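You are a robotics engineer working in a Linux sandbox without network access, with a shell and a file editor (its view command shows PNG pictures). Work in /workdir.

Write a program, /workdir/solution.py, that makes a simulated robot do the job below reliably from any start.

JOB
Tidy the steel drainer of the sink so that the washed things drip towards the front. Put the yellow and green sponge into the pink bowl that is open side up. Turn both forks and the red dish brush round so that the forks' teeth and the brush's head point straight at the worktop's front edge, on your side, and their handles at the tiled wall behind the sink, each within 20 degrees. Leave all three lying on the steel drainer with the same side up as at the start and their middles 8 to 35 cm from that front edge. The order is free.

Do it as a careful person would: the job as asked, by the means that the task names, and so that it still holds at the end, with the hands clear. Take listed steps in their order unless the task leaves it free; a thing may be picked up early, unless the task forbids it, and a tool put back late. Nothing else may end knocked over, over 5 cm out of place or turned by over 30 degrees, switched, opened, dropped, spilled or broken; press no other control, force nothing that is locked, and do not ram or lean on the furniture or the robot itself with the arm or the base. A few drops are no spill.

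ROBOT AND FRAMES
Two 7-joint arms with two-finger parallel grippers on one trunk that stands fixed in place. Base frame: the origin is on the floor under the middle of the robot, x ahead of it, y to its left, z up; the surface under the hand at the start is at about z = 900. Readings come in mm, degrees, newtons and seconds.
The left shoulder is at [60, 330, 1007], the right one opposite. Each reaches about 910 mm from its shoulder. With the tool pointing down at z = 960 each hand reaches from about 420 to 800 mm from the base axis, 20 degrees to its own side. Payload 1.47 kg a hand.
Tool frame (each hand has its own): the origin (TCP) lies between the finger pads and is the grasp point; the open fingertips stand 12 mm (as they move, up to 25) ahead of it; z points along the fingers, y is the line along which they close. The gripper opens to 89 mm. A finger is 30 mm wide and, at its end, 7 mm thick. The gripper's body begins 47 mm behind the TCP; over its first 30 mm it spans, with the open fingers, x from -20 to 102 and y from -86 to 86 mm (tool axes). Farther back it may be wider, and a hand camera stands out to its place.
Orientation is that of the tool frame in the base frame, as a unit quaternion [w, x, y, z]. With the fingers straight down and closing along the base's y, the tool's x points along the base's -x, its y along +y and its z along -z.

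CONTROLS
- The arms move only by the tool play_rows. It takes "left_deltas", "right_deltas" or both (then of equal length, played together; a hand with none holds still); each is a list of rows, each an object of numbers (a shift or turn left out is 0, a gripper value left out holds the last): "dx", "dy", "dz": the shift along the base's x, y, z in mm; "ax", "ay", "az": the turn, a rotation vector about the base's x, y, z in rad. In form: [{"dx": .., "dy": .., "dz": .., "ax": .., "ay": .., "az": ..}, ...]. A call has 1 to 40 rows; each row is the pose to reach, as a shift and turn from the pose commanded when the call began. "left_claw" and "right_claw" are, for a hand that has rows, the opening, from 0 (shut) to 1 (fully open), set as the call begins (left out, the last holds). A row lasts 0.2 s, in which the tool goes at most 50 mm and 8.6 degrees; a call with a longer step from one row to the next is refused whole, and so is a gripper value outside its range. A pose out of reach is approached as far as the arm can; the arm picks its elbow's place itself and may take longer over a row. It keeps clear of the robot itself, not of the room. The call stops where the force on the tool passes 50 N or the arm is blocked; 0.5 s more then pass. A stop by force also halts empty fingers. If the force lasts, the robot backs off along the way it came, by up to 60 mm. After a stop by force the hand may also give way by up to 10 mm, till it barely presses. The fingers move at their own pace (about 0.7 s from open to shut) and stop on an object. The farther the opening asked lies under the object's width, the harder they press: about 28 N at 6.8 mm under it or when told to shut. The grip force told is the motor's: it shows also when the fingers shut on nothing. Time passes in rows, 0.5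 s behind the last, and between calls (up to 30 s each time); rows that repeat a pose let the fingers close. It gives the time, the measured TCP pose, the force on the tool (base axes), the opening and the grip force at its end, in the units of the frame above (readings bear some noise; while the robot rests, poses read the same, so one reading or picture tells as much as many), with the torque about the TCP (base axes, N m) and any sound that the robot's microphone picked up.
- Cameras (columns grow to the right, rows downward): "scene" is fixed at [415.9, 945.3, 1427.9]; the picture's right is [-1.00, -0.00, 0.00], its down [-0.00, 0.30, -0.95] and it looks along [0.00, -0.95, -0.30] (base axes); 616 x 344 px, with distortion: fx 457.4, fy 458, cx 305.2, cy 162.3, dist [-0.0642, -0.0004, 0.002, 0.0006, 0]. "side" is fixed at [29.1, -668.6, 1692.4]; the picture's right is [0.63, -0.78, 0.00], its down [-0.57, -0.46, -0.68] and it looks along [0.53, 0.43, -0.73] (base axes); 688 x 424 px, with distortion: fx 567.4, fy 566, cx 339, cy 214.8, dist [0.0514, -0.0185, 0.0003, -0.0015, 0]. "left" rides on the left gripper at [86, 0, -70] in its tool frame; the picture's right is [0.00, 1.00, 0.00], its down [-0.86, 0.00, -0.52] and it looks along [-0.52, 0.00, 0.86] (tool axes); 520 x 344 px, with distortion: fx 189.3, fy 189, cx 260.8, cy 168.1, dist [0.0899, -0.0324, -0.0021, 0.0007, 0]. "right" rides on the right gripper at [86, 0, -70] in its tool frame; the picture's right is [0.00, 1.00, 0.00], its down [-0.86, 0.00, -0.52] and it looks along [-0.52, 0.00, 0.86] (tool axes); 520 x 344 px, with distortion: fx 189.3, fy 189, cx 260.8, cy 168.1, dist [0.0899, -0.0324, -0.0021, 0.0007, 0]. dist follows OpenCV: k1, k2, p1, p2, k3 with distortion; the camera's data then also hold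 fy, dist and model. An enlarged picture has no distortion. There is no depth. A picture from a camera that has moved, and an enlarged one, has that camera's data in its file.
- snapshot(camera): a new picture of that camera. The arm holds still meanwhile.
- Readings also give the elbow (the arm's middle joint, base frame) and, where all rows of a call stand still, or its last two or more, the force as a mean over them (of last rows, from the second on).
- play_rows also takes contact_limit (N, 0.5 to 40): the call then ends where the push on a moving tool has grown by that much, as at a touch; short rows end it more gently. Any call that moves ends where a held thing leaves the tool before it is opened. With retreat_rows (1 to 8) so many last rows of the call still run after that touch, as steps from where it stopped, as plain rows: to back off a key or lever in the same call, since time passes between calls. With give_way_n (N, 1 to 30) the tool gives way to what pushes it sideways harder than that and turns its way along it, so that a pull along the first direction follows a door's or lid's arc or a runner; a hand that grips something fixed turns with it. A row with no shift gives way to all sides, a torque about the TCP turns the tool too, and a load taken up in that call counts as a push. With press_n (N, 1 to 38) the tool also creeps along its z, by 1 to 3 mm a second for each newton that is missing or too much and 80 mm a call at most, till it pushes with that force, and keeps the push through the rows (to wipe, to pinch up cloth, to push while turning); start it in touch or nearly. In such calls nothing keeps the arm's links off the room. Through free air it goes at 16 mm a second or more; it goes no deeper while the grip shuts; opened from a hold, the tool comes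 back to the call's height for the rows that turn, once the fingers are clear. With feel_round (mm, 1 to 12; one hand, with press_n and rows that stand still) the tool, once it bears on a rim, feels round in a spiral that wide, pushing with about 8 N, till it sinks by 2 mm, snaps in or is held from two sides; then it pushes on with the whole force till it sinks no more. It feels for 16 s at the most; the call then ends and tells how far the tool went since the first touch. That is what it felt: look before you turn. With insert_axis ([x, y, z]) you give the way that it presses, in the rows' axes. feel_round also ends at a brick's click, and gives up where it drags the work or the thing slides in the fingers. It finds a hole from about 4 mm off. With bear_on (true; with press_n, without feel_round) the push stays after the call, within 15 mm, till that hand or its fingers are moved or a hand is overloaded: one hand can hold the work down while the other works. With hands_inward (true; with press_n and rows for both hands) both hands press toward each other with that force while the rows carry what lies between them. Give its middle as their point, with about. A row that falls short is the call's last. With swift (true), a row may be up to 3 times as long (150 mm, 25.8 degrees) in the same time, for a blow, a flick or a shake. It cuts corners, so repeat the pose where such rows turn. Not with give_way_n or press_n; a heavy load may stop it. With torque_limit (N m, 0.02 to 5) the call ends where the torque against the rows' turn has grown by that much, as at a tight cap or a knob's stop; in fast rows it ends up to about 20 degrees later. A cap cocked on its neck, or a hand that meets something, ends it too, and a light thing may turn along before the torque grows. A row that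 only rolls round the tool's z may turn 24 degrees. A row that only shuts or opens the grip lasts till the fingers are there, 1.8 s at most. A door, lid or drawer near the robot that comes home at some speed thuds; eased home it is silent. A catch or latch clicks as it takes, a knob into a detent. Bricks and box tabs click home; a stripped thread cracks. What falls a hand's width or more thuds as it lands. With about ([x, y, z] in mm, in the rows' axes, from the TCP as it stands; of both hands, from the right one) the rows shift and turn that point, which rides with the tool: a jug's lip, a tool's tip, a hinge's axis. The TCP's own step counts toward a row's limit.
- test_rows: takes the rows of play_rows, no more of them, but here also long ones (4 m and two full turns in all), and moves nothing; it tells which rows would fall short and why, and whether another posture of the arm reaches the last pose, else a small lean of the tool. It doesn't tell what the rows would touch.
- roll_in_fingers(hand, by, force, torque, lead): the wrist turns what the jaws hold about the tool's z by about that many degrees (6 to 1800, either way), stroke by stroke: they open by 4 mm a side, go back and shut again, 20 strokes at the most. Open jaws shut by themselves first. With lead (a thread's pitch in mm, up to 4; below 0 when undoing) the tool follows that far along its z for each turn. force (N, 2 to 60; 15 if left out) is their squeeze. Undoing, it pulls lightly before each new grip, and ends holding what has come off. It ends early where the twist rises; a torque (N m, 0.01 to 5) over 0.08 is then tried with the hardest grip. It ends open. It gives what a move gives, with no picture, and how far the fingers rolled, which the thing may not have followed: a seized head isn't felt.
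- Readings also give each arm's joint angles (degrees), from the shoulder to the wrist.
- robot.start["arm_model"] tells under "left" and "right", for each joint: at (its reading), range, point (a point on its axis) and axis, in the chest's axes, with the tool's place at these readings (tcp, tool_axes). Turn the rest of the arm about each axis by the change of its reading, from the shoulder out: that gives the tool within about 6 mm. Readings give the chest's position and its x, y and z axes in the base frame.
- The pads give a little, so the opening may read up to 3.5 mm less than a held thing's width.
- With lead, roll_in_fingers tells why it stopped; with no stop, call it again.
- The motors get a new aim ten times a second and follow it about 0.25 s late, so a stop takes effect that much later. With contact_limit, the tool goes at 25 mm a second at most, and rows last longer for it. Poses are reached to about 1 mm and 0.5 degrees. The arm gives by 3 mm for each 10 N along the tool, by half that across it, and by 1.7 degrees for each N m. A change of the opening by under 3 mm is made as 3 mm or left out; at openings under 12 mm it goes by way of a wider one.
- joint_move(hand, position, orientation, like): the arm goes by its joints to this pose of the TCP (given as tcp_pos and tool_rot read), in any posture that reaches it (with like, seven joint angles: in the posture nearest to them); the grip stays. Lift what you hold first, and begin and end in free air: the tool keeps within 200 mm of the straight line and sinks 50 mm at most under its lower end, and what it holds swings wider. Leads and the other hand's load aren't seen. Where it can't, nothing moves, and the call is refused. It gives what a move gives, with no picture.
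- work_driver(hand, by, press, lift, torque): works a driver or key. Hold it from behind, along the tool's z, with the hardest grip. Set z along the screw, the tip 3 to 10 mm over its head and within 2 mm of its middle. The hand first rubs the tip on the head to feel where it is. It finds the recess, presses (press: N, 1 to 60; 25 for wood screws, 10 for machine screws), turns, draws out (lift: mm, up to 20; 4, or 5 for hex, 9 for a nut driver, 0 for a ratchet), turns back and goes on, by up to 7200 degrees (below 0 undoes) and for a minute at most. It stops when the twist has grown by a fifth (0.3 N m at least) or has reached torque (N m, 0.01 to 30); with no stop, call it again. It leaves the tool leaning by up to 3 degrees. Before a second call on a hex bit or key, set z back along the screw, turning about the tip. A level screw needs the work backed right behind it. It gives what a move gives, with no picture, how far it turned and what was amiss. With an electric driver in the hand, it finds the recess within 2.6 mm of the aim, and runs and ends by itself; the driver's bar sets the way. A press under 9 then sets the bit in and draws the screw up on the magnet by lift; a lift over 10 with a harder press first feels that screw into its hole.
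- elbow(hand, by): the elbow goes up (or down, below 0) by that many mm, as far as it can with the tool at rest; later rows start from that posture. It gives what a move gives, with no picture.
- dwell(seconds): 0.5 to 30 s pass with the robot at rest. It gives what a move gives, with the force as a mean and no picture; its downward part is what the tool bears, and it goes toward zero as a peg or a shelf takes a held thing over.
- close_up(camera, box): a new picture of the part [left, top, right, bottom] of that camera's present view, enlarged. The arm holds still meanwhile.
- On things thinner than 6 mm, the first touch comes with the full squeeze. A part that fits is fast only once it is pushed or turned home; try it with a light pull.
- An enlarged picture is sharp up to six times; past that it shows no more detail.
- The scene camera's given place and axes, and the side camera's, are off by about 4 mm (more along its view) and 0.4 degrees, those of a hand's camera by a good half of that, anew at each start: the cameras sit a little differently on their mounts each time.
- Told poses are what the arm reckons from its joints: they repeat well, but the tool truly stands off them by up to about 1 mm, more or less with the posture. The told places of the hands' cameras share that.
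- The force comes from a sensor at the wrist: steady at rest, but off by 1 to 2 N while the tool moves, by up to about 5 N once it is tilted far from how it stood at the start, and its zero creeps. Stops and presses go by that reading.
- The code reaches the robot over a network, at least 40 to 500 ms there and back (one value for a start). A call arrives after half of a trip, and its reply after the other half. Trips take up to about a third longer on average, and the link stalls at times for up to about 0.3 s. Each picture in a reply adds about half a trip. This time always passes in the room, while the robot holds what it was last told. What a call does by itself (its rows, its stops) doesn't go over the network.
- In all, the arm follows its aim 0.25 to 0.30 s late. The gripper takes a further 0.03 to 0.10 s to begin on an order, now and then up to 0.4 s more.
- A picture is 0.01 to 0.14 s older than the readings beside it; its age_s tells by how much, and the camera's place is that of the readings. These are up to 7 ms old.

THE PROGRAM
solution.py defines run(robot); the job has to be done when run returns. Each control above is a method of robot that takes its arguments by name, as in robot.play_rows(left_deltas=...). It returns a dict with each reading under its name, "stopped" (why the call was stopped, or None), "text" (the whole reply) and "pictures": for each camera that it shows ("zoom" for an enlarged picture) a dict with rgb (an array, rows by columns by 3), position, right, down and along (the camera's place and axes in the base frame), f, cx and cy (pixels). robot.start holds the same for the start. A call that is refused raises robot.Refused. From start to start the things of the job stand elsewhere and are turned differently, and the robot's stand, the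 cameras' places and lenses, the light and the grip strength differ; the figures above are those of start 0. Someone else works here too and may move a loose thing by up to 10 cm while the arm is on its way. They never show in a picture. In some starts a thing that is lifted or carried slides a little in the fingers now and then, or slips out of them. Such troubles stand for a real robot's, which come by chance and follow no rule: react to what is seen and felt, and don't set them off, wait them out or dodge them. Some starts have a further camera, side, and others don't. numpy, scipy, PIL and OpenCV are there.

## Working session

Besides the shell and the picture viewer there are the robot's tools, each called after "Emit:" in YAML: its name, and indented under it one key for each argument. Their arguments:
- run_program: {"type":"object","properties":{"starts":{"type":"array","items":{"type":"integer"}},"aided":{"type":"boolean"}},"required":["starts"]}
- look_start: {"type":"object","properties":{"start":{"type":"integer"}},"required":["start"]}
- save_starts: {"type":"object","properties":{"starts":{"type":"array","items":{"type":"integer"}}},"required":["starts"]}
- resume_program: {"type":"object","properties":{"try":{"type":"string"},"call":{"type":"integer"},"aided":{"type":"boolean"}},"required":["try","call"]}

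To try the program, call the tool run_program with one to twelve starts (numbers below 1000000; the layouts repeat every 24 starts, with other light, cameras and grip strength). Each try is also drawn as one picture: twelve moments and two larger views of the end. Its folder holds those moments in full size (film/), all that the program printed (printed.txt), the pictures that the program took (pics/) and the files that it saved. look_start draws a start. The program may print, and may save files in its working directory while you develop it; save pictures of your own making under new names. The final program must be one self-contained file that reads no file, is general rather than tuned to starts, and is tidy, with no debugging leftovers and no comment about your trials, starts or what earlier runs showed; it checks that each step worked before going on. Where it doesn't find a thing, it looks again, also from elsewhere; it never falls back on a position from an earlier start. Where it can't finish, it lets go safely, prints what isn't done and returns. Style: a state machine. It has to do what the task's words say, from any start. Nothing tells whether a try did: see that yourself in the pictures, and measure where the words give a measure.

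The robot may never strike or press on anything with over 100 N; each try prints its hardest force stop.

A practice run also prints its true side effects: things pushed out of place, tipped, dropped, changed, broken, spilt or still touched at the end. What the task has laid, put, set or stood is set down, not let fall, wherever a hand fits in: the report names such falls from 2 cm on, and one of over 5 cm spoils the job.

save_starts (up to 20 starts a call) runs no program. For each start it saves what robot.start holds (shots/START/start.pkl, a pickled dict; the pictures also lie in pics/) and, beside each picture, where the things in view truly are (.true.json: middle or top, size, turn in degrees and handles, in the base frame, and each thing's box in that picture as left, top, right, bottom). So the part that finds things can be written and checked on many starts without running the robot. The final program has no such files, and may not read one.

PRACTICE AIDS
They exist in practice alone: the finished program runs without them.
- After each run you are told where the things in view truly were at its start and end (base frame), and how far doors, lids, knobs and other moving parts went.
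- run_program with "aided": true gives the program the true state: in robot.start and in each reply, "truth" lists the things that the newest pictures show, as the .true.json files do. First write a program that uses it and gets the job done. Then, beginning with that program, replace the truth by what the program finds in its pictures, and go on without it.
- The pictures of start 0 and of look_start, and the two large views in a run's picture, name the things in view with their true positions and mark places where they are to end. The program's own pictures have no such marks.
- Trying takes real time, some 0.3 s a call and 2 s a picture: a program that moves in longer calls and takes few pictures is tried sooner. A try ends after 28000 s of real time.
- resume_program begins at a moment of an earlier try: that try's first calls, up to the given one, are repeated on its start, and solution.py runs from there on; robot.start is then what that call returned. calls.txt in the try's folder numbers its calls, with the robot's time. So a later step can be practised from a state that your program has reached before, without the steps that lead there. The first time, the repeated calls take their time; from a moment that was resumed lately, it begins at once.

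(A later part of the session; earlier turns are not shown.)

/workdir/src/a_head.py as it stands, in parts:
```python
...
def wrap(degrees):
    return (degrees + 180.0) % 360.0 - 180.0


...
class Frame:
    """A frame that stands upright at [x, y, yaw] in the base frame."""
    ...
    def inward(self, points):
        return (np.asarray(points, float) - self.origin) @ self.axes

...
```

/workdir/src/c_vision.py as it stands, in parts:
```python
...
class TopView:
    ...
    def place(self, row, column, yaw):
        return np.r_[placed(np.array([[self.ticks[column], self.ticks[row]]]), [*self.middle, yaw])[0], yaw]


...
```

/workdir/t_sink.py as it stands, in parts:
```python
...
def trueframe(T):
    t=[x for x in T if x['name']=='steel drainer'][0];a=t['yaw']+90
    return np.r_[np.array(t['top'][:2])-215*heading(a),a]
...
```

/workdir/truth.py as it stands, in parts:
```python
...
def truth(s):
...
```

```bash
cd /workdir && cat src/b_shapes.py && cat src/c_vision.py
```

```text
# ------------------------------------------------------------------ the shapes of the things

@dataclass(frozen=True)
class Shape:
    """Outline rows are (x, y, z, outward x, outward y, room inside, room outside); body is spheres."""
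    name: str
    colour: str
    outline: np.ndarray
    body: np.ndarray = None


def long_outline(profile, stations):
    """Both sides and both ends of a thing with rows of (along, half width, z) as its profile."""
    along, half, z = np.array(profile, float).T
    rows = []
    for at in stations:
        width = np.interp(at, along, half)
        slope = (np.interp(at + 1, along, half) - np.interp(at - 1, along, half)) / 2
        rows += [(at, side * width, np.interp(at, along, z), *unit(np.array([-slope, side])), width, 99)
                 for side in (-1, 1)]
    for end, way in ((0, -1), (-1, 1)):
        rows += [(along[end], share * half[end], z[end], way, 0, 99, 99) for share in (-0.4, 0, 0.4)]
    return np.array(rows)


def fork_shape():
    top = 905.0
    solid = long_outline([(-96, 5.7, top), (32, 2.7, top), (46, 11.3, top), (59, 11.3, top)],
                         [*np.linspace(-91, 27, 13), 36, 41, 48, 55])[:-3]
    tines = []
    for side in (-1, 1):
        tines += [(at, side * 10.8, top + 1, 0, side, 1.3, 99) for at in (66, 78, 90)]
        tines += [(96, side * across, top + 3, 1, 0, 99, 99) for across in (3.1, 9.3)]
        tines += [(72, side * across, top + 1, 0, -side, 1.3, 1.9) for across in (1.9, 8.2)]
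    slots = [(59, across, top, 1, 0, 99, 99) for across in (-6.3, 0, 6.3)]
    body = np.vstack([beads([(-91, 0, 904, 6), (36, 0, 904, 5)], 11)]
                     + [beads([(48, across, 904, 6), (91, across, 905, 6)], 11) for across in (-6, 6)])
    return Shape("fork", "steel", np.vstack([solid, tines, slots]), body)


def brush_shape():
    profile = [(-124, 6, 911), (-116, 11, 911), (-60, 12, 917), (-20, 10.5, 925), (20, 9, 933),
               (60, 9, 938), (81, 9.5, 936), (86, 15, 933), (92, 19, 933), (99, 20, 933),
               (106, 19, 934), (113, 14.5, 934), (118, 7, 935)]
    outline = long_outline(profile, [*np.linspace(-114, 70, 13), 88, 95, 103, 111])
    spine = [(at, 0, z, width + 1) for at, width, z in profile[1:7]]
    return Shape("brush", "red", outline, np.vstack([beads(spine, 15), [(99, 0, 922, 26)]]))


def sponge_shape(name, colour, half_width, top):
    outline = long_outline([(-45, half_width, top - 3), (45, half_width, top - 3)], np.linspace(-34, 34, 5))
    body = [(along, across * (half_width - 13), z, 16)
            for along, across, z in product((-32, 0, 32), (-1, 1), {917, top - 15})]
    return Shape(name, colour, outline, np.array(body, float))


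def bowl_shape():
    ways = heading(np.arange(0, 360, 10))
    return Shape("bowl", "pink", np.array([(*(BOWL_RADIUS * way), BOWL_RIM_Z, *way, 99, 99) for way in ways]))


def sink_shape():
    rows = []
    for axis, place, begin, end, brighter in SINK_EDGES:
        for at in np.arange(begin, end, 15):
            rows.append((place, at, PLATE_Z + 1, -brighter, 0, 99, 99) if axis == 0
                        else (at, place, PLATE_Z + 1, 0, -brighter, 99, 99))
    return Shape("sink", "steel", np.array(rows, float))


FORK, BRUSH, BOWL, SINK = fork_shape(), brush_shape(), bowl_shape(), sink_shape()
SPONGE = sponge_shape("sponge", "green", 30, 932)
SPONGE_FLIPPED = sponge_shape("sponge", "yellow", 30, 932)
BOTTLE = Shape("bottle", "lime",
               np.array([(*(radius * way), z) for way in heading(np.arange(0, 360, 45))
                         for radius, z in ((22, 906), (22, 960), (22, 1020), (11, 1096))]),
               beads([(0, 0, 920, 38), (0, 0, 1025, 38), (0, 0, 1082, 23)], 25))


@dataclass(frozen=True)
class Thing:
    shape: Shape
    place: np.ndarray
    score: float

    @property
    def name(self):
        return self.shape.name

    def spheres(self):
        return placed(self.shape.body, self.place)


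# ------------------------------------------------------------------ seeing

# colour: (hue window, saturation window, least brightness)
COLOURS = {"red": ((-6, 21), (0.52, 2), 0.24), "pink": ((-55, 10), (0.10, 0.68), 0.33),
           "green": ((88, 160), (0.35, 2), 0.09), "yellow": ((33, 58), (0.55, 2), 0.3),
           "lime": ((60, 90), (0.48, 2), 0.2)}
LEAST_SCORE = {"sink": 0.2, "fork": 0.4, "brush": 0.45, "sponge": 0.45, "bowl": 0.4, "bottle": 0.5}


def finger_blocks(opening):
    """Convex pieces of the gripper that stand in its camera's view, as corners in the tool frame."""
    inner, tip = opening / 2 - 1.5, fingertip(opening)
    blocks = [list(product((-26, 26), (-48, 48), (-44, -100)))]
    for side in (-1, 1):
        def section(begin, end, z):
            return list(product((-18, 18), (side * (inner + begin), side * (inner + end)), (z,)))
        blocks.append(section(0, 11, tip + 2) + section(0, 17, tip - 36))
        blocks.append(section(0, 22, tip - 33) + section(0, 48, tip - 62) + section(-12, 40, tip - 85))
    return [np.array(block, float) for block in blocks]


class View:
    """A picture with its camera placed in a frame; what the gripper hides reads as NaN."""

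    def __init__(self, picture, frame, opening=None, tcp=None, axes=None):
        self.picture = picture
        self.rgb = np.asarray(picture["rgb"], np.float32) / 255
        self.hidden = np.zeros(self.rgb.shape[:2], np.uint8)
        self.maps = {}
        self.set_frame(Frame())
        if opening is not None:
            for block in finger_blocks(opening):
                corners = np.stack(self.project(tcp + block @ axes.T, clip=False), -1)
                cv2.fillConvexPoly(self.hidden, cv2.convexHull(np.round(corners).astype(np.int32)), 1)
        self.set_frame(frame)

    def set_frame(self, frame):
        self.origin = frame.inward(self.picture["position"])
        self.axes = np.array([self.picture[key] for key in ("right", "down", "along")], float) @ frame.axes

    def project(self, points, clip=True):
        local = ((points - self.origin) @ self.axes.T).astype(np.float32)
        depth = np.maximum(local[..., 2], 1)
        x, y = local[..., 0] / depth, local[..., 1] / depth
        behind = x * x + y * y > 3.2
        r2 = np.minimum(x * x + y * y, 3.2)
        lens = self.picture.get("dist")
        k1, k2, p1, p2, k3 = map(float, np.zeros(5) if lens is None else lens)
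        gain = 1 + r2 * (k1 + r2 * (k2 + r2 * k3))
        column = self.picture["f"] * (x * gain + 2 * p1 * x * y + p2 * (r2 + 2 * x * x)) + self.picture["cx"]
        row = (self.picture.get("fy") or self.picture["f"]) * (
            y * gain + p1 * (r2 + 2 * y * y) + 2 * p2 * x * y) + self.picture["cy"]
        if clip:
            column = np.where(behind | (local[..., 2] < 1), -99, column)
        return column.astype(np.float32), row.astype(np.float32)

    def evidence(self, colour):
        """How much each pixel has this colour (0 to 1); for steel, its log brightness."""
        if colour not in self.maps:
            if colour == "steel":
                image = np.log(self.rgb.min(2) + 0.08)
            else:
                hue, saturation, value = cv2.split(cv2.cvtColor(cv2.GaussianBlur(self.rgb, (0, 0), 0.7),
                                                                cv2.COLOR_RGB2HSV))
                hues, saturations, darkest = COLOURS[colour]
                image = np.clip(((hues[1] - hues[0]) / 2 - np.abs(wrap(hue - sum(hues) / 2))) / 6 + 0.5, 0, 1)
                image *= np.clip(np.minimum(saturation - saturations[0], saturations[1] - saturation) / 0.1 + 0.5, 0, 1)
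                image *= np.clip((value - darkest) / (0.5 * darkest) + 0.5, 0, 1)
            self.maps[colour] = np.where(self.hidden, np.nan, image).astype(np.float32)
        return self.maps[colour]

    def sample(self, colour, points):
        """The evidence at points (rows, columns, 3)."""
        return cv2.remap(self.evidence(colour), *self.project(points), cv2.INTER_LINEAR, borderValue=np.nan)


def known_mean(values, axis, least=1):
    """The mean of what is not NaN, counting at least so many values."""
    return np.nansum(values, axis) / np.maximum(np.isfinite(values).sum(axis), least)


def match(views, shape, places, margin, lift=0.0):
    """For each place, how well the pictures show the shape's outline there: 1 at best."""
    edge, outward = shape.outline[:, :3] + lift * UP, np.pad(shape.outline[:, 3:5], ((0, 0), (0, 1)))
    inner = placed(edge - outward * np.minimum(margin, shape.outline[:, 5:6]), places)
    outer = placed(edge + outward * np.minimum(margin, shape.outline[:, 6:7]), places)
    contrast = np.array([view.sample(shape.colour, inner) - view.sample(shape.colour, outer) for view in views])
    if shape.colour == "steel":
        contrast = np.tanh(contrast / 0.25)
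    # Glare and things in the way spoil single views, so the best view of each edge counts extra.
    edges = (np.fmax.reduce(contrast, 0) + known_mean(contrast, 0)) / 2
    return known_mean(edges, 1, 0.7 * len(edge))


def fit(views, shape, place, steps, lift=0.0):
    """Homes in on a shape from a rough place; steps are (along, across, turn, margin)."""
    place = np.array(place, float)
    for *step, margin in steps:
        offsets = np.array(list(product(*[np.arange(-3, 4) * size if size else [0.0] for size in step])))
        places = placed(offsets, place) + [0, 0, place[2]]
        scores = match(views, shape, places, margin, lift)
        place = np.average(places, 0, np.exp((scores - scores.max()) / 0.01))
    return Thing(shape, np.r_[place[:2], wrap(place[2])], float(match(views, shape, [place], margin, lift)[0]))


FIT_STEPS = {"fork": [(4, 2, 1.5, 4), (1.5, 0.7, 0.5, 2.5)],
             "brush": [(6, 4, 3, 8), (2, 1.2, 0.8, 4)],
             "sponge": [(5, 5, 5, 10), (1.5, 1.5, 1.5, 4)],
             "bowl": [(8, 8, 0, 16), (2, 2, 0, 7)],
             "sink": [(2, 2, 0.3, 4), (0.8, 0.8, 0.1, 3)]}


def refit(views, thing, lift=0.0):
    """The thing as the views show it near its known place, or None."""
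    found = fit(views, thing.shape, thing.place, FIT_STEPS[thing.name], lift)
    return found if found.score >= LEAST_SCORE[thing.name] else None


class TopView:
    """A square grid on the worktop's plane, whose pictures can be turned about its middle."""

    def __init__(self, middle, half_size, cell):
        self.middle, self.cell, self.half = np.array(middle, float), cell, int(half_size / cell)
        self.ticks = np.arange(-self.half, self.half + 1) * float(cell)

    def points(self, z):
        along, across = np.meshgrid(self.ticks, self.ticks)
        return np.stack([along + self.middle[0], across + self.middle[1], np.full_like(along, z)], -1)

    def turned(self, image, yaw, outside):
        """The image with its columns counting along that heading and its rows to the left of it."""
        turn = cv2.getRotationMatrix2D((self.half, self.half), float(yaw), 1.0)
        return cv2.warpAffine(image, turn, image.shape[::-1], borderValue=outside)

    def place(self, row, column, yaw):
        return np.r_[placed(np.array([[self.ticks[column], self.ticks[row]]]), [*self.middle, yaw])[0], yaw]


def find_sink(views):
    """The sink frame's place in the frame of the views, or None."""
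    top = TopView((450, 0), 1300, 5)
    slopes = np.zeros((2, len(top.ticks), len(top.ticks)), np.float32)
    for view in views:
        image = cv2.GaussianBlur(view.sample("steel", top.points(PLATE_Z + 1)), (5, 5), 0.9)
        slope = np.array(np.gradient(image)[::-1])
        slopes += np.nan_to_num(slope / (np.hypot(*slope) + 0.08))
    low, size = top.half - 100, 220
    guesses = []
    for yaw in np.arange(-80, 81, 1.0):
        dx, dy = (top.turned(slope, yaw, 0) for slope in slopes)
        cos, sin = heading(yaw)
        sums = [np.cumsum(cos * dx + sin * dy, 0), np.cumsum(cos * dy - sin * dx, 1)]
        total = 0
        for axis, place, begin, end, brighter in SINK_EDGES:
            for at, sign in ((end, brighter), (begin, -brighter)):
                column, row = (low - 20 + round(value / top.cell) for value in ((place, at), (at, place))[axis])
                total = total + sign * sums[axis][row:row + size - 20, column:column + size - 60]
        row, column = np.unravel_index(np.argmax(total), total.shape)
        guesses.append((total[row, column], yaw, row + low - 20, column + low - 20))
    _, yaw, row, column = max(guesses)
    return refit(views, Thing(SINK, top.place(row, column, yaw), 0.0))


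def bright_bars(views, count):
    """Rough places of the clearest thin bright bars on the worktop."""
    top = TopView((240, -20), 390, 1.5)
    points = top.points(905)
    images = [view.sample("steel", points) for view in views]
    best, best_yaw = np.full(points.shape[:2], -1, np.float32), np.zeros(points.shape[:2])
    for yaw in np.arange(0, 180, 3.0):
        ridges = []
        for image in images:
            turned = top.turned(image, yaw, np.nan)
            turned = (turned + np.roll(turned, 1, 0) + np.roll(turned, -1, 0)) / 3
            ridges.append(turned - np.maximum(np.roll(turned, 6, 0), np.roll(turned, -6, 0)))
        ridge = np.clip(np.nan_to_num(np.fmax.reduce(ridges)) / 0.35, -0.5, 1)
        bars = top.turned(cv2.blur(ridge, (81, 1)), -yaw, -1)
        best_yaw[bars > best] = yaw
        best = np.maximum(best, bars)
    places = []
    for _ in range(count):
        row, column = np.unravel_index(np.argmax(best), best.shape)
        places.append(np.r_[points[row, column, :2], best_yaw[row, column]])
        reach = heading(best_yaw[row, column]) * 45 / top.cell
        cv2.line(best, *(tuple(int(c) for c in (column, row) + way * reach) for way in (-1, 1)), -1, 11)
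    return places


def find_forks(views):
    """All that looks like a fork, the best first."""
    offsets = np.array(list(product(np.arange(-30, 91, 5.0), (-2, 0, 2), (-2, 0, 2))))
    rough = []
    for bar, flip in product(bright_bars(views, 30), (0, 180)):
        places = placed(offsets, bar + [0, 0, flip]) + [0, 0, bar[2] + flip]
        scores = match(views, FORK, places, 4)
        rough.append(Thing(FORK, places[np.argmax(scores)], scores.max()))
    rough.sort(key=lambda thing: -thing.score)
    fitted = [refit(views, thing) for thing in rough[:12]]
    forks = []
    for fork in sorted((f for f in fitted if f and within(f.place, WORK_AREA)), key=lambda f: -f.score):
        if not any(coincide(fork, other) for other in forks):
            forks.append(fork)
    return forks


def coincide(one, other):
    """Whether two things take up much of the same room."""
    gaps = np.linalg.norm(one.spheres()[:, None, :2] - other.spheres()[None, :, :2], axis=-1).min(1)
    return np.mean(gaps < 9) > 0.3


def area_grid(spacing, z):
    us, vs = np.meshgrid(*(np.arange(low, high, spacing) for low, high in WORK_AREA))
    return np.stack([us, vs, np.full_like(us, z)], -1)


def find_coloured(views, shape, yaws):
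    """The best match of a coloured shape in the work area, or None."""
    steps = FIT_STEPS[shape.name]
    grid = area_grid(steps[0][3], np.median(shape.outline[:, 2]))
    seen = np.fmax.reduce([view.sample(shape.colour, grid) for view in views])
    middles = grid[np.nan_to_num(seen) > 0.4][:, :2]
    if not len(middles):
        return None
    rough = []
    for yaw in yaws:
        places = np.pad(middles, ((0, 0), (0, 1)), constant_values=yaw)
        scores = match(views, shape, places, 1.3 * steps[0][3])
        rough.append(Thing(shape, places[np.argmax(scores)], scores.max()))
    rough.sort(key=lambda thing: -thing.score)
    fitted = [refit(views, thing) for thing in rough[:4]]
    return max(filter(None, fitted), key=lambda thing: thing.score, default=None)


def find_bottle(views):
    """The place where the soap bottle's body shows its colour in every view, or None."""
    middles = area_grid(6, 0).reshape(-1, 3)
    points = placed(BOTTLE.outline, middles)
    seen = np.concatenate([view.sample(BOTTLE.colour, points) for view in views], 1)
    scores = known_mean(seen, 1, len(BOTTLE.outline))
    if scores.max() < LEAST_SCORE["bottle"]:
        return None
    return Thing(BOTTLE, np.average(middles, 0, np.exp((scores - scores.max()) / 0.03)), float(scores.max()))


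def sponge_in_bowl(views, bowl):
    """Whether the sponge shows through the bowl's opening."""
    ticks = np.arange(-80, 81, 4.0)
    disc = np.array([(a, b, BOWL_RIM_Z) for a, b in product(ticks, ticks) if np.hypot(a, b) < 80])
    points = placed(disc, [bowl.place])
    shares = [known_mean(view.sample("green", points) + view.sample("yellow", points), 1, len(disc))[0]
              for view in views]
    return max(shares) > 0.08
```

```bash
cd /workdir && cat t_sink.py truth.py tile.py kin.py lib0.py geo.py; cat solution.py
```

```text
import sys,time
from truth import *
exec(open('src/a_head.py').read()+open('src/b_shapes.py').read()+open('src/c_vision.py').read())
def quat(q): return Rotation.from_quat([*q[1:],q[0]]).as_matrix()
def views(d,cams,frame):
    return [View(p,frame,*((d[c+'_opening'],np.array(d[c+'_tcp_pos']),quat(d[c+'_tool_rot'])) if c in('left','right') else ())) for c,p in d['pictures'].items() if c in cams]
def trueframe(T):
    t=[x for x in T if x['name']=='steel drainer'][0];a=t['yaw']+90
    return np.r_[np.array(t['top'][:2])-215*heading(a),a]
if __name__=='__main__':
  np.set_printoptions(precision=1,suppress=True)
  for s in range(40):
    d=start(s);t0=time.time()
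    out=[]
    for cams in (('left','right','scene'),('left','right','scene','side')):
        f=find_sink(views(d,cams,Frame()))
        out.append(None if f is None else (f.place-trueframe(truth(s)),round(f.score,2)))
    print(s,out,round(time.time()-t0,1))
import json,glob,pickle
def truth(s):
    out=[]
    for c in ['right','left','side','scene']:
        try: t=json.load(open(f'shots/{s}/pics/000_{c}.true.json'))['things']
        except FileNotFoundError: continue
        for x in t:
            key=(x['name'],tuple(x.get('centre',x.get('top',[]))))
            if key not in [(o['name'],tuple(o.get('centre',o.get('top',[])))) for o in out]: out.append(x)
    return out
def start(s): return pickle.load(open(f'shots/{s}/start.pkl','rb'))
if __name__=='__main__':
    for s in range(40):
        d=start(s)
        print('==',s,d['left_tcp_pos'],d['right_tcp_pos'],list(d['pictures']), d['chest position'])
        for x in sorted(truth(s),key=lambda x:x['name']):
            print('   ',x['name'],x.get('centre',x.get('top')),x.get('size'),x.get('yaw'),x.get('tilt'),x.get('handles',''),x.get('corners',''))
import cv2,numpy as np,pickle,sys
def tile(ims,name,cols=3,labels=None):
    H=max(i.shape[0] for i in ims);W=max(i.shape[1] for i in ims)
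    rows=(len(ims)+cols-1)//cols
    o=np.zeros((rows*H,cols*W,3),np.uint8)
    for k,i in enumerate(ims):
        if i.ndim==2: i=np.repeat(i[...,None],3,2)
        i=np.ascontiguousarray(i[...,::-1]).copy()
        cv2.putText(i,str(k if labels is None else labels[k]),(5,20),0,0.6,(0,255,255),2)
        o[k//cols*H:k//cols*H+i.shape[0],k%cols*W:k%cols*W+i.shape[1]]=i
    cv2.imwrite(name,o)
import numpy as np
from scipy.spatial.transform import Rotation as Rot
from truth import *
def fk(m,q,chest):
    R=np.eye(3);t=np.zeros(3);pts=[];axs=[]
    for i in range(7):
        p=np.array(m['point'][i]);a=np.array(m['axis'][i]);a/=np.linalg.norm(a)
        pts.append(R@p+t+chest);axs.append(R@a)
        Ri=Rot.from_rotvec(a*np.radians(q[i]-m['at'][i])).as_matrix()
        t=R@(p-Ri@p)+t;R=R@Ri
    return R@np.array(m['tcp'])+t+chest,R@np.array(m['tool_axes']).T,np.array(pts),np.array(axs)
if __name__=='__main__':
    np.set_printoptions(precision=2,suppress=True)
    for s in (0,5,21):
      d=start(s)
      for h in ('left','right'):
        m=d['arm_model'][h]
        p,R,pts,axs=fk(m,[0]*7,np.array(d['chest position']))
        print(h,p,R.T,pts,axs,sep='\n') if s==0 else print(p)
import numpy as np, pickle
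from scipy.spatial.transform import Rotation as Rot
def quatR(q): return Rot.from_quat([q[1],q[2],q[3],q[0]]).as_matrix()
def toolR(yaw,pitch=0.0):
    # yaw: heading of tool x (camera side), pitch: fingers lean towards tool x
    c,s=np.cos(np.radians(yaw)),np.sin(np.radians(yaw))
    x=np.array([c,s,0]);z=np.array([0,0,-1.]);y=np.cross(z,x)
    return np.stack([x,y,z],1)@Rot.from_euler('y',pitch,degrees=True).as_matrix()
class Arm:
    def __init__(s,robot,hand):
        s.r=robot;s.h=hand;s.take(robot.start);s.p=s.pos.copy();s.R=s.rot.copy()
    def take(s,d):
        s.d=d;s.pos=np.array(d[s.h+'_tcp_pos'],float);s.rot=quatR(d[s.h+'_tool_rot']);s.q=d[s.h+'_joint angles']
    def go(s,p,R=None,step=40,deg=8,claw=None,hold=0,turn=None,**kw):
        p=np.array(p,float);R=s.R if R is None else R
        rv=Rot.from_matrix(R@s.R.T).as_rotvec() if turn is None else np.array(turn)
        dp=p-s.p
        n=int(max(1,np.ceil(np.linalg.norm(dp)/step),np.ceil(np.degrees(np.linalg.norm(rv))/deg)))
        rows=[dict(zip(('dx','dy','dz','ax','ay','az'),map(float,np.r_[dp,rv]*min(1,(i+1)/n)))) for i in range(n+hold)]
        a={s.h+'_deltas':rows}
        if claw is not None:a[s.h+'_claw']=claw
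        d=s.r.play_rows(**a,**kw);s.take(d)
        if d['stopped']: s.p=s.pos.copy();s.R=s.rot.copy()
        else: s.p=p;s.R=Rot.from_rotvec(rv).as_matrix()@s.R
        print('go',np.round(p,1),'->',s.pos,'stop',d['stopped'],'F',d[s.h+'_wrist_force'],'open',d[s.h+'_opening'],'q',s.q,'t',d['time_s'],list(d.get('pictures',{})))
        return d
import numpy as np, cv2
from truth import *
def project(p,P):
    d=np.asarray(P,float)-np.asarray(p['position'])
    z=d@np.asarray(p['along']); zz=np.where(z>1,z,1)
    x=d@np.asarray(p['right'])/zz; y=d@np.asarray(p['down'])/zz
    ok=(z>1)
    if p.get('dist') is not None:
        k1,k2,p1,p2,k3=p['dist']; r2=x*x+y*y
        ok&=r2<3.0
        g=1+k1*r2+k2*r2*r2+k3*r2**3
        x,y=x*g+2*p1*x*y+p2*(r2+2*x*x), y*g+p1*(r2+2*y*y)+2*p2*x*y
    u=p['f']*x+p['cx']; v=p.get('fy',p['f'])*y+p['cy']
    H,W=p['rgb'].shape[:2]
    ok&=(u>=0)&(u<=W-1)&(v>=0)&(v<=H-1)
    return u,v,ok
def kframe(t):
    d=[x for x in t if x['name']=='steel drainer'][0]
    a=np.radians(d['yaw']+90); return np.array(d['top'][:2]),a
def rect(p,o,a,z=902,ur=(-300,500),vr=(-500,600),res=1.0):
    # rows: +u up; cols: +v left
    us=np.arange(ur[1],ur[0],-res); vs=np.arange(vr[1],vr[0],-res)
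    V,U=np.meshgrid(vs,us)
    X=o[0]+np.cos(a)*U-np.sin(a)*V; Y=o[1]+np.sin(a)*U+np.cos(a)*V
    u,v,ok=project(p,np.stack([X,Y,np.full_like(X,z)],-1))
    im=cv2.remap(np.ascontiguousarray(p['rgb']),u.astype(np.float32),v.astype(np.float32),cv2.INTER_LINEAR)
    im[~ok]=0
    return im,ok
def grid(im,ur,vr,res,step=100):
    im=im.copy()
    for u in range(-1000,1000,step):
        r=int((ur[1]-u)/res)
        if 0<=r<im.shape[0]:
            cv2.line(im,(0,r),(15,r),(0,255,255),1); cv2.putText(im,str(u),(17,r+4),0,0.4,(0,255,255),1)
    for v in range(-1000,1000,step):
        c=int((vr[1]-v)/res)
        if 0<=c<im.shape[1]:
            cv2.line(im,(c,0),(c,15),(0,255,255),1); cv2.putText(im,str(v),(c-10,27),0,0.4,(0,255,255),1)
    return im
import numpy as np, pickle
from scipy.spatial.transform import Rotation as Rot
def quatR(q): return Rot.from_quat([q[1],q[2],q[3],q[0]]).as_matrix()
def toolR(yaw,pitch=0.0):
    # yaw: heading of tool x (camera side), pitch: fingers lean towards tool x
    c,s=np.cos(np.radians(yaw)),np.sin(np.radians(yaw))
    x=np.array([c,s,0]);z=np.array([0,0,-1.]);y=np.cross(z,x)
    return np.stack([x,y,z],1)@Rot.from_euler('y',pitch,degrees=True).as_matrix()
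class Arm:
    def __init__(s,robot,hand):
        s.r=robot;s.h=hand;s.take(robot.start);s.p=s.pos.copy();s.R=s.rot.copy()
    def take(s,d):
        s.d=d;s.pos=np.array(d[s.h+'_tcp_pos'],float);s.rot=quatR(d[s.h+'_tool_rot']);s.q=d[s.h+'_joint angles']
    def go(s,p,R=None,step=40,deg=8,claw=None,hold=0,turn=None,**kw):
        p=np.array(p,float);R=s.R if R is None else R
        rv=Rot.from_matrix(R@s.R.T).as_rotvec() if turn is None else np.array(turn)
        dp=p-s.p
        n=int(max(1,np.ceil(np.linalg.norm(dp)/step),np.ceil(np.degrees(np.linalg.norm(rv))/deg)))
        rows=[dict(zip(('dx','dy','dz','ax','ay','az'),map(float,np.r_[dp,rv]*min(1,(i+1)/n)))) for i in range(n+hold)]
        a={s.h+'_deltas':rows}
        if claw is not None:a[s.h+'_claw']=claw
        d=s.r.play_rows(**a,**kw);s.take(d)
        if d['stopped']: s.p=s.pos.copy();s.R=s.rot.copy()
        else: s.p=p;s.R=Rot.from_rotvec(rv).as_matrix()@s.R
        print('go',np.round(p,1),'->',s.pos,'stop',d['stopped'],'F',d[s.h+'_wrist_force'],'open',d[s.h+'_opening'],'q',s.q,'t',d['time_s'],list(d.get('pictures',{})))
        return d
def run(robot):
    pics=[]
    def snap(c,box=None):
        d=robot.snapshot(camera=c) if box is None else robot.close_up(camera=c,box=box)
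        for k,p in d['pictures'].items():
            p['tcp']=a.pos.copy();p['rot']=a.rot.copy();p['truth']=d.get('truth')
            pics.append(p); print('PIC',len(pics)-1,k,p['rgb'].shape,p['f'])
        pickle.dump(pics,open('pics.pkl','wb'))
        return d
    def tr(d,n): print([ (t['centre'],t.get('yaw'),t.get('tilt'),t.get('corners')) for t in d.get('truth',[]) if t['name']==n])
    a=Arm(robot,'right'); l=Arm(robot,'left')
    l.go([330,300,1230])
    snap('scene',[262,215,362,245]); snap('scene',[268,170,368,205])
    a.go([400,-300,1180],turn=[0,0,np.pi])
    a.go([540,-270,1100],toolR(0,0)); snap('right'); snap('right',[130,20,390,192])
    d=robot.elbow(hand='right',by=200); a.take(d); print(d['text'])
    a.go([540,-270,1100],toolR(0,31)); snap('right')
    a.go([480,-270,1120],toolR(0,45)); snap('right')
    a.go([480,-270,1120],toolR(0,0)); snap('right')
    # sponge
    a.go([335,-217,1020],toolR(15+90,0)); snap('right')
    a.go([335,-217,960]); snap('right')
    a.go([335,-217,930]); a.go([335,-217,930],claw=0.55,hold=4); print(a.d['text']);snap('right'); snap('side',[190,230,330,350])
    a.go([335,-217,960]); snap('right')
    a.go([560,-280,1030],toolR(0,0)); snap('right')
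    a.go([715,-335,1030]); snap('right')
    a.go([715,-335,960]); snap('right')
    a.go([715,-335,925],step=4,contact_limit=2); snap('right'); snap('scene',[150,110,270,220])
    a.go(a.p,claw=0.78,hold=4)
    a.go([715,-335,1050]); tr(snap('right'),'sponge')
    # fork
    a.go([415,-300,1020],claw=0.35); snap('right')
    a.go([415,-300,960]); snap('right')
    a.go([415,-300,935]); a.go([415,-300,915],step=3,contact_limit=2); snap('right')
    a.go(a.p+[0,0,0.5],claw=0,hold=5); print(a.d['text']); snap('right')
    a.go(a.p+[0,0,18],step=10); tr(snap('right'),'fork'); snap('scene',[262,180,362,225])
    z=a.p[2]
    a.go([470,-230,z])
    for i in range(4): a.go([470,-230,z],turn=[0,0,-np.pi/4])
    tr(snap('right'),'fork')
    a.go([470,-230,915],step=3,contact_limit=2)
    a.go(a.p,claw=0.35,hold=3)
    a.go(a.p+[0,0,90]); tr(snap('right'),'fork')
    a.go([400,-300,1020],turn=[0,0,np.pi],claw=0.6)
    # brush
    a.go([384,-380,1020]); snap('right')
    a.go([384,-380,970]); snap('right')
    a.go([384,-380,933]); snap('right')
    a.go(a.p,claw=0,hold=5); print(a.d['text']); tr(snap('right'),'dish brush')
    a.go(a.p+[0,0,22],step=10); tr(snap('right'),'dish brush'); snap('scene',[268,160,368,205])
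    z=a.p[2]
    a.go([460,-280,z])
    for i in range(4): a.go([460,-280,z],turn=[0,0,-np.pi/4])
    a.go([480,-350,z]);tr(snap('right'),'dish brush')
    a.go([480,-350,925],step=3,contact_limit=2)
    a.go(a.p,claw=0.6,hold=3)
    a.go(a.p+[0,0,120]); tr(snap('right'),'dish brush')
    a.go([450,-270,1100],turn=[0,0,np.pi],claw=1)
    a.go([540,-270,1100]);snap('right')
```

```bash
cd /workdir && python3 -c "
from t_sink import *
np.set_printoptions(precision=0,suppress=True)
print(sorted(set(x['name'] for s in range(40) for x in truth(s))))
for x in truth(0): print(x)
for s in range(24):
    T=truth(s);F=Frame(trueframe(T));o=[]
    for x in sorted(T,key=lambda x:x['name']):
        if x['name'] in('fork','dish brush','sponge') or 'bowl' in x['name'] or 'bottle' in x['name'] or 'soap' in x['name']:
            p=F.inward(x.get('centre',x.get('top')))
            if p[1]<-340: continue
            o.append('%s(%d,%d,%d|%s|%s)'%(x['name'].split()[-1][:4],*p,int(wrap(x.get('yaw',0)-F.place[2]+(90 if x['name']=='fork' else 0))),x.get('tilt')))
    print(s,F.place,' '.join(o))
"

```

```text
['dish brush', 'dish soap bottle', 'drinking glass', 'fork', 'mixing bowl', 'napkin box', 'plastic bowl', 'plug', 'sponge', 'steel drainer', 'water bottle']
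{'name': 'sponge', 'centre': [335.0, -217.0, 918.0], 'corners': [[376.0, -253.0, 906.0], [353.0, -166.0, 905.0], [294.0, -182.0, 929.0], [317.0, -268.0, 929.0]], 'top_z': 935.0, 'box': [356, 48, 440, 112]}
{'name': 'mixing bowl', 'centre': [715.0, -335.0, 941.0], 'size': [190.0, 181.0, 78.0], 'yaw': -163.0, 'tilt': 0, 'foot_top_z': [902.0, 980.0], 'box': [258, 225, 341, 286]}
{'name': 'fork', 'centre': [425.0, -135.0, 906.0], 'size': [23.0, 192.0, 7.0], 'yaw': -90.0, 'tilt': 0, 'foot_top_z': [902.0, 909.0], 'box': [393, 75, 448, 178]}
{'name': 'steel drainer', 'top': [500.0, -270.0, 902.0], 'size': [320.0, 280.0], 'yaw': -90.0}
{'name': 'fork', 'centre': [415.0, -300.0, 906.0], 'size': [23.0, 192.0, 7.0], 'yaw': -90.0, 'tilt': 0, 'foot_top_z': [902.0, 909.0], 'box': [314, 70, 342, 174]}
{'name': 'dish brush', 'centre': [394.0, -380.0, 921.0], 'size': [250.0, 50.0, 39.0], 'yaw': 0.0, 'tilt': 1, 'foot_top_z': [900.0, 942.0], 'handles': [[329.0, -381.0, 914.0]], 'box': [269, 30, 298, 181]}
{'name': 'dish soap bottle', 'centre': [504.0, -490.0, 1000.0], 'size': [68.0, 48.0, 200.0], 'yaw': -90.0, 'tilt': 0, 'foot_top_z': [900.0, 1100.0], 'box': [192, 160, 246, 261]}
0 [ 285. -270.    0.] brus(109,-110,921|0|1) bott(219,-220,1000|-90|0) fork(140,135,906|0|0) fork(130,-30,906|0|0) bowl(430,-65,941|-163|0) spon(50,53,918|0|None)
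1 [ 235. -320.    0.] brus(122,-119,921|-14|1) bott(206,-220,1000|-90|0) fork(127,135,906|0|0) fork(117,-30,906|0|0) bowl(484,-139,941|-176|0) spon(155,56,918|0|None)
2 [ 335. -270.    0.] brus(166,-110,922|0|0) bott(276,-220,1000|-90|0) fork(224,99,907|90|1) fork(187,-30,906|0|0) bowl(424,-142,941|-91|0) spon(64,91,918|0|None)
3 [ 285. -270.    0.] brus(167,-148,922|-7|0) bott(305,-261,1000|-90|0) fork(217,146,906|-7|0) fork(230,-81,906|-2|0) bowl(435,95,941|-88|0) spon(73,16,918|0|None)
4 [ 235. -320.    0.] brus(115,-110,921|0|1) bott(225,-220,1000|-90|0) fork(127,143,906|-1|0) fork(136,-30,906|0|0) bowl(524,-47,941|95|0) spon(51,49,918|0|None) bott(541,430,1045|-90|1)
5 [ 285. -270.    0.] brus(195,-178,920|0|5) bott(305,-287,1000|-90|0) fork(237,117,906|17|0) fork(216,-97,906|0|0) bowl(513,-196,940|26|2) spon(327,15,918|0|None)
6 [ 285. -270.    0.] brus(137,-110,921|0|1) bott(247,-220,1000|-90|0) fork(168,135,906|0|0) fork(158,-30,906|0|0) bowl(424,-22,941|53|0) spon(170,63,918|0|None)
7 [ 285. -270.    0.] brus(195,-133,922|0|0) bott(305,-243,1000|-90|0) fork(199,151,907|8|8) fork(158,-83,906|0|0) bowl(479,-141,941|-50|0) spon(304,54,918|0|None)
8 [ 335. -270.    0.] brus(195,-158,922|0|0) bott(305,-268,1000|-90|0) fork(247,88,907|-78|1) fork(216,-78,906|0|0) bowl(446,34,941|104|0) spon(68,84,918|0|None)
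9 [ 235. -320.    0.] brus(118,-111,921|15|1) bott(266,-220,1000|-90|0) fork(187,135,906|0|0) fork(177,-30,906|0|0) bowl(430,-141,941|-9|0) spon(225,48,918|0|None)
10 [ 285. -270.    0.] brus(195,-131,922|0|0) bott(305,-241,1000|-90|0) fork(226,114,906|0|0) fork(216,-51,906|0|0) bowl(519,-54,941|70|0) spon(172,28,918|0|None)
11 [ 335. -270.    0.] brus(195,-149,922|0|0) bott(305,-259,1000|-90|0) fork(226,96,906|0|0) fork(222,-18,906|33|0) bowl(510,-47,941|-29|0) spon(64,85,918|0|None)
12 [ 235. -320.    0.] brus(103,-178,921|48|1) bott(254,-220,1000|-90|0) fork(175,135,906|0|0) fork(165,-30,906|0|0) bowl(426,-184,940|130|2) spon(135,52,918|0|None)
13 [ 335. -320.    0.] brus(106,-110,921|0|1) bott(216,-220,1000|-90|0) fork(137,135,906|0|0) fork(127,-30,906|0|0) bowl(444,-117,941|-7|0) spon(45,53,917|0|None)
14 [ 235. -320.    0.] brus(159,-110,921|0|0) bott(269,-220,1000|-90|0) fork(190,135,906|0|0) fork(208,-47,906|0|0) bowl(424,-67,941|-94|0) spon(143,58,918|0|None)
15 [ 335. -270.    0.] brus(113,-110,921|0|1) bott(223,-220,1000|-90|0) fork(144,135,906|0|0) fork(134,-30,906|0|0) bowl(510,-35,941|41|0) spon(90,56,918|0|None)
16 [ 285. -270.    0.] brus(130,-110,921|0|1) bott(240,-220,1000|-90|0) fork(161,135,906|0|0) fork(184,-41,906|1|0) bowl(503,-38,941|-30|0) spon(284,45,918|0|None)
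17 [ 285. -270.    0.] brus(195,-178,920|0|5) bott(305,-286,1000|-90|0) fork(198,124,907|146|9) fork(216,-96,906|0|0) bowl(504,-168,941|3|0) spon(264,-23,918|0|None)
18 [ 335. -320.    0.] brus(156,-110,921|0|0) bott(266,-220,1000|-90|0) fork(187,135,906|0|0) fork(177,-30,906|0|0) bowl(414,-58,941|99|0) spon(67,33,918|0|None)
19 [ 285. -320.    0.] brus(195,-162,922|0|0) bott(305,-272,1000|-90|0) fork(188,125,906|8|0) fork(216,-82,906|0|0) bowl(519,-42,941|36|0) spon(231,-15,918|0|None)
20 [ 335. -320.    0.] brus(226,-113,922|-11|0) bott(238,-220,1000|-90|0) fork(159,135,906|0|0) fork(223,-17,906|4|0) bowl(500,-73,941|-33|0) spon(68,50,918|0|None)
21 [534.  82.  45.] brus(142,-110,921|0|1) fork(174,135,906|0|0) fork(164,-30,906|0|0) bowl(442,-8,941|63|0) spon(246,48,918|-45|None)
22 [ 285. -270.    0.] brus(173,-110,922|0|0) bott(283,-220,1000|-90|0) fork(204,135,906|0|0) fork(194,-30,906|0|0) bowl(476,-169,941|-4|0) spon(166,65,918|0|None)
23 [ 335. -270.    0.] brus(172,-110,922|0|0) bott(282,-220,1000|-90|0) fork(203,135,906|0|0) fork(193,-30,906|0|0) bowl(502,-165,941|-20|0) spon(352,54,918|0|None)
```

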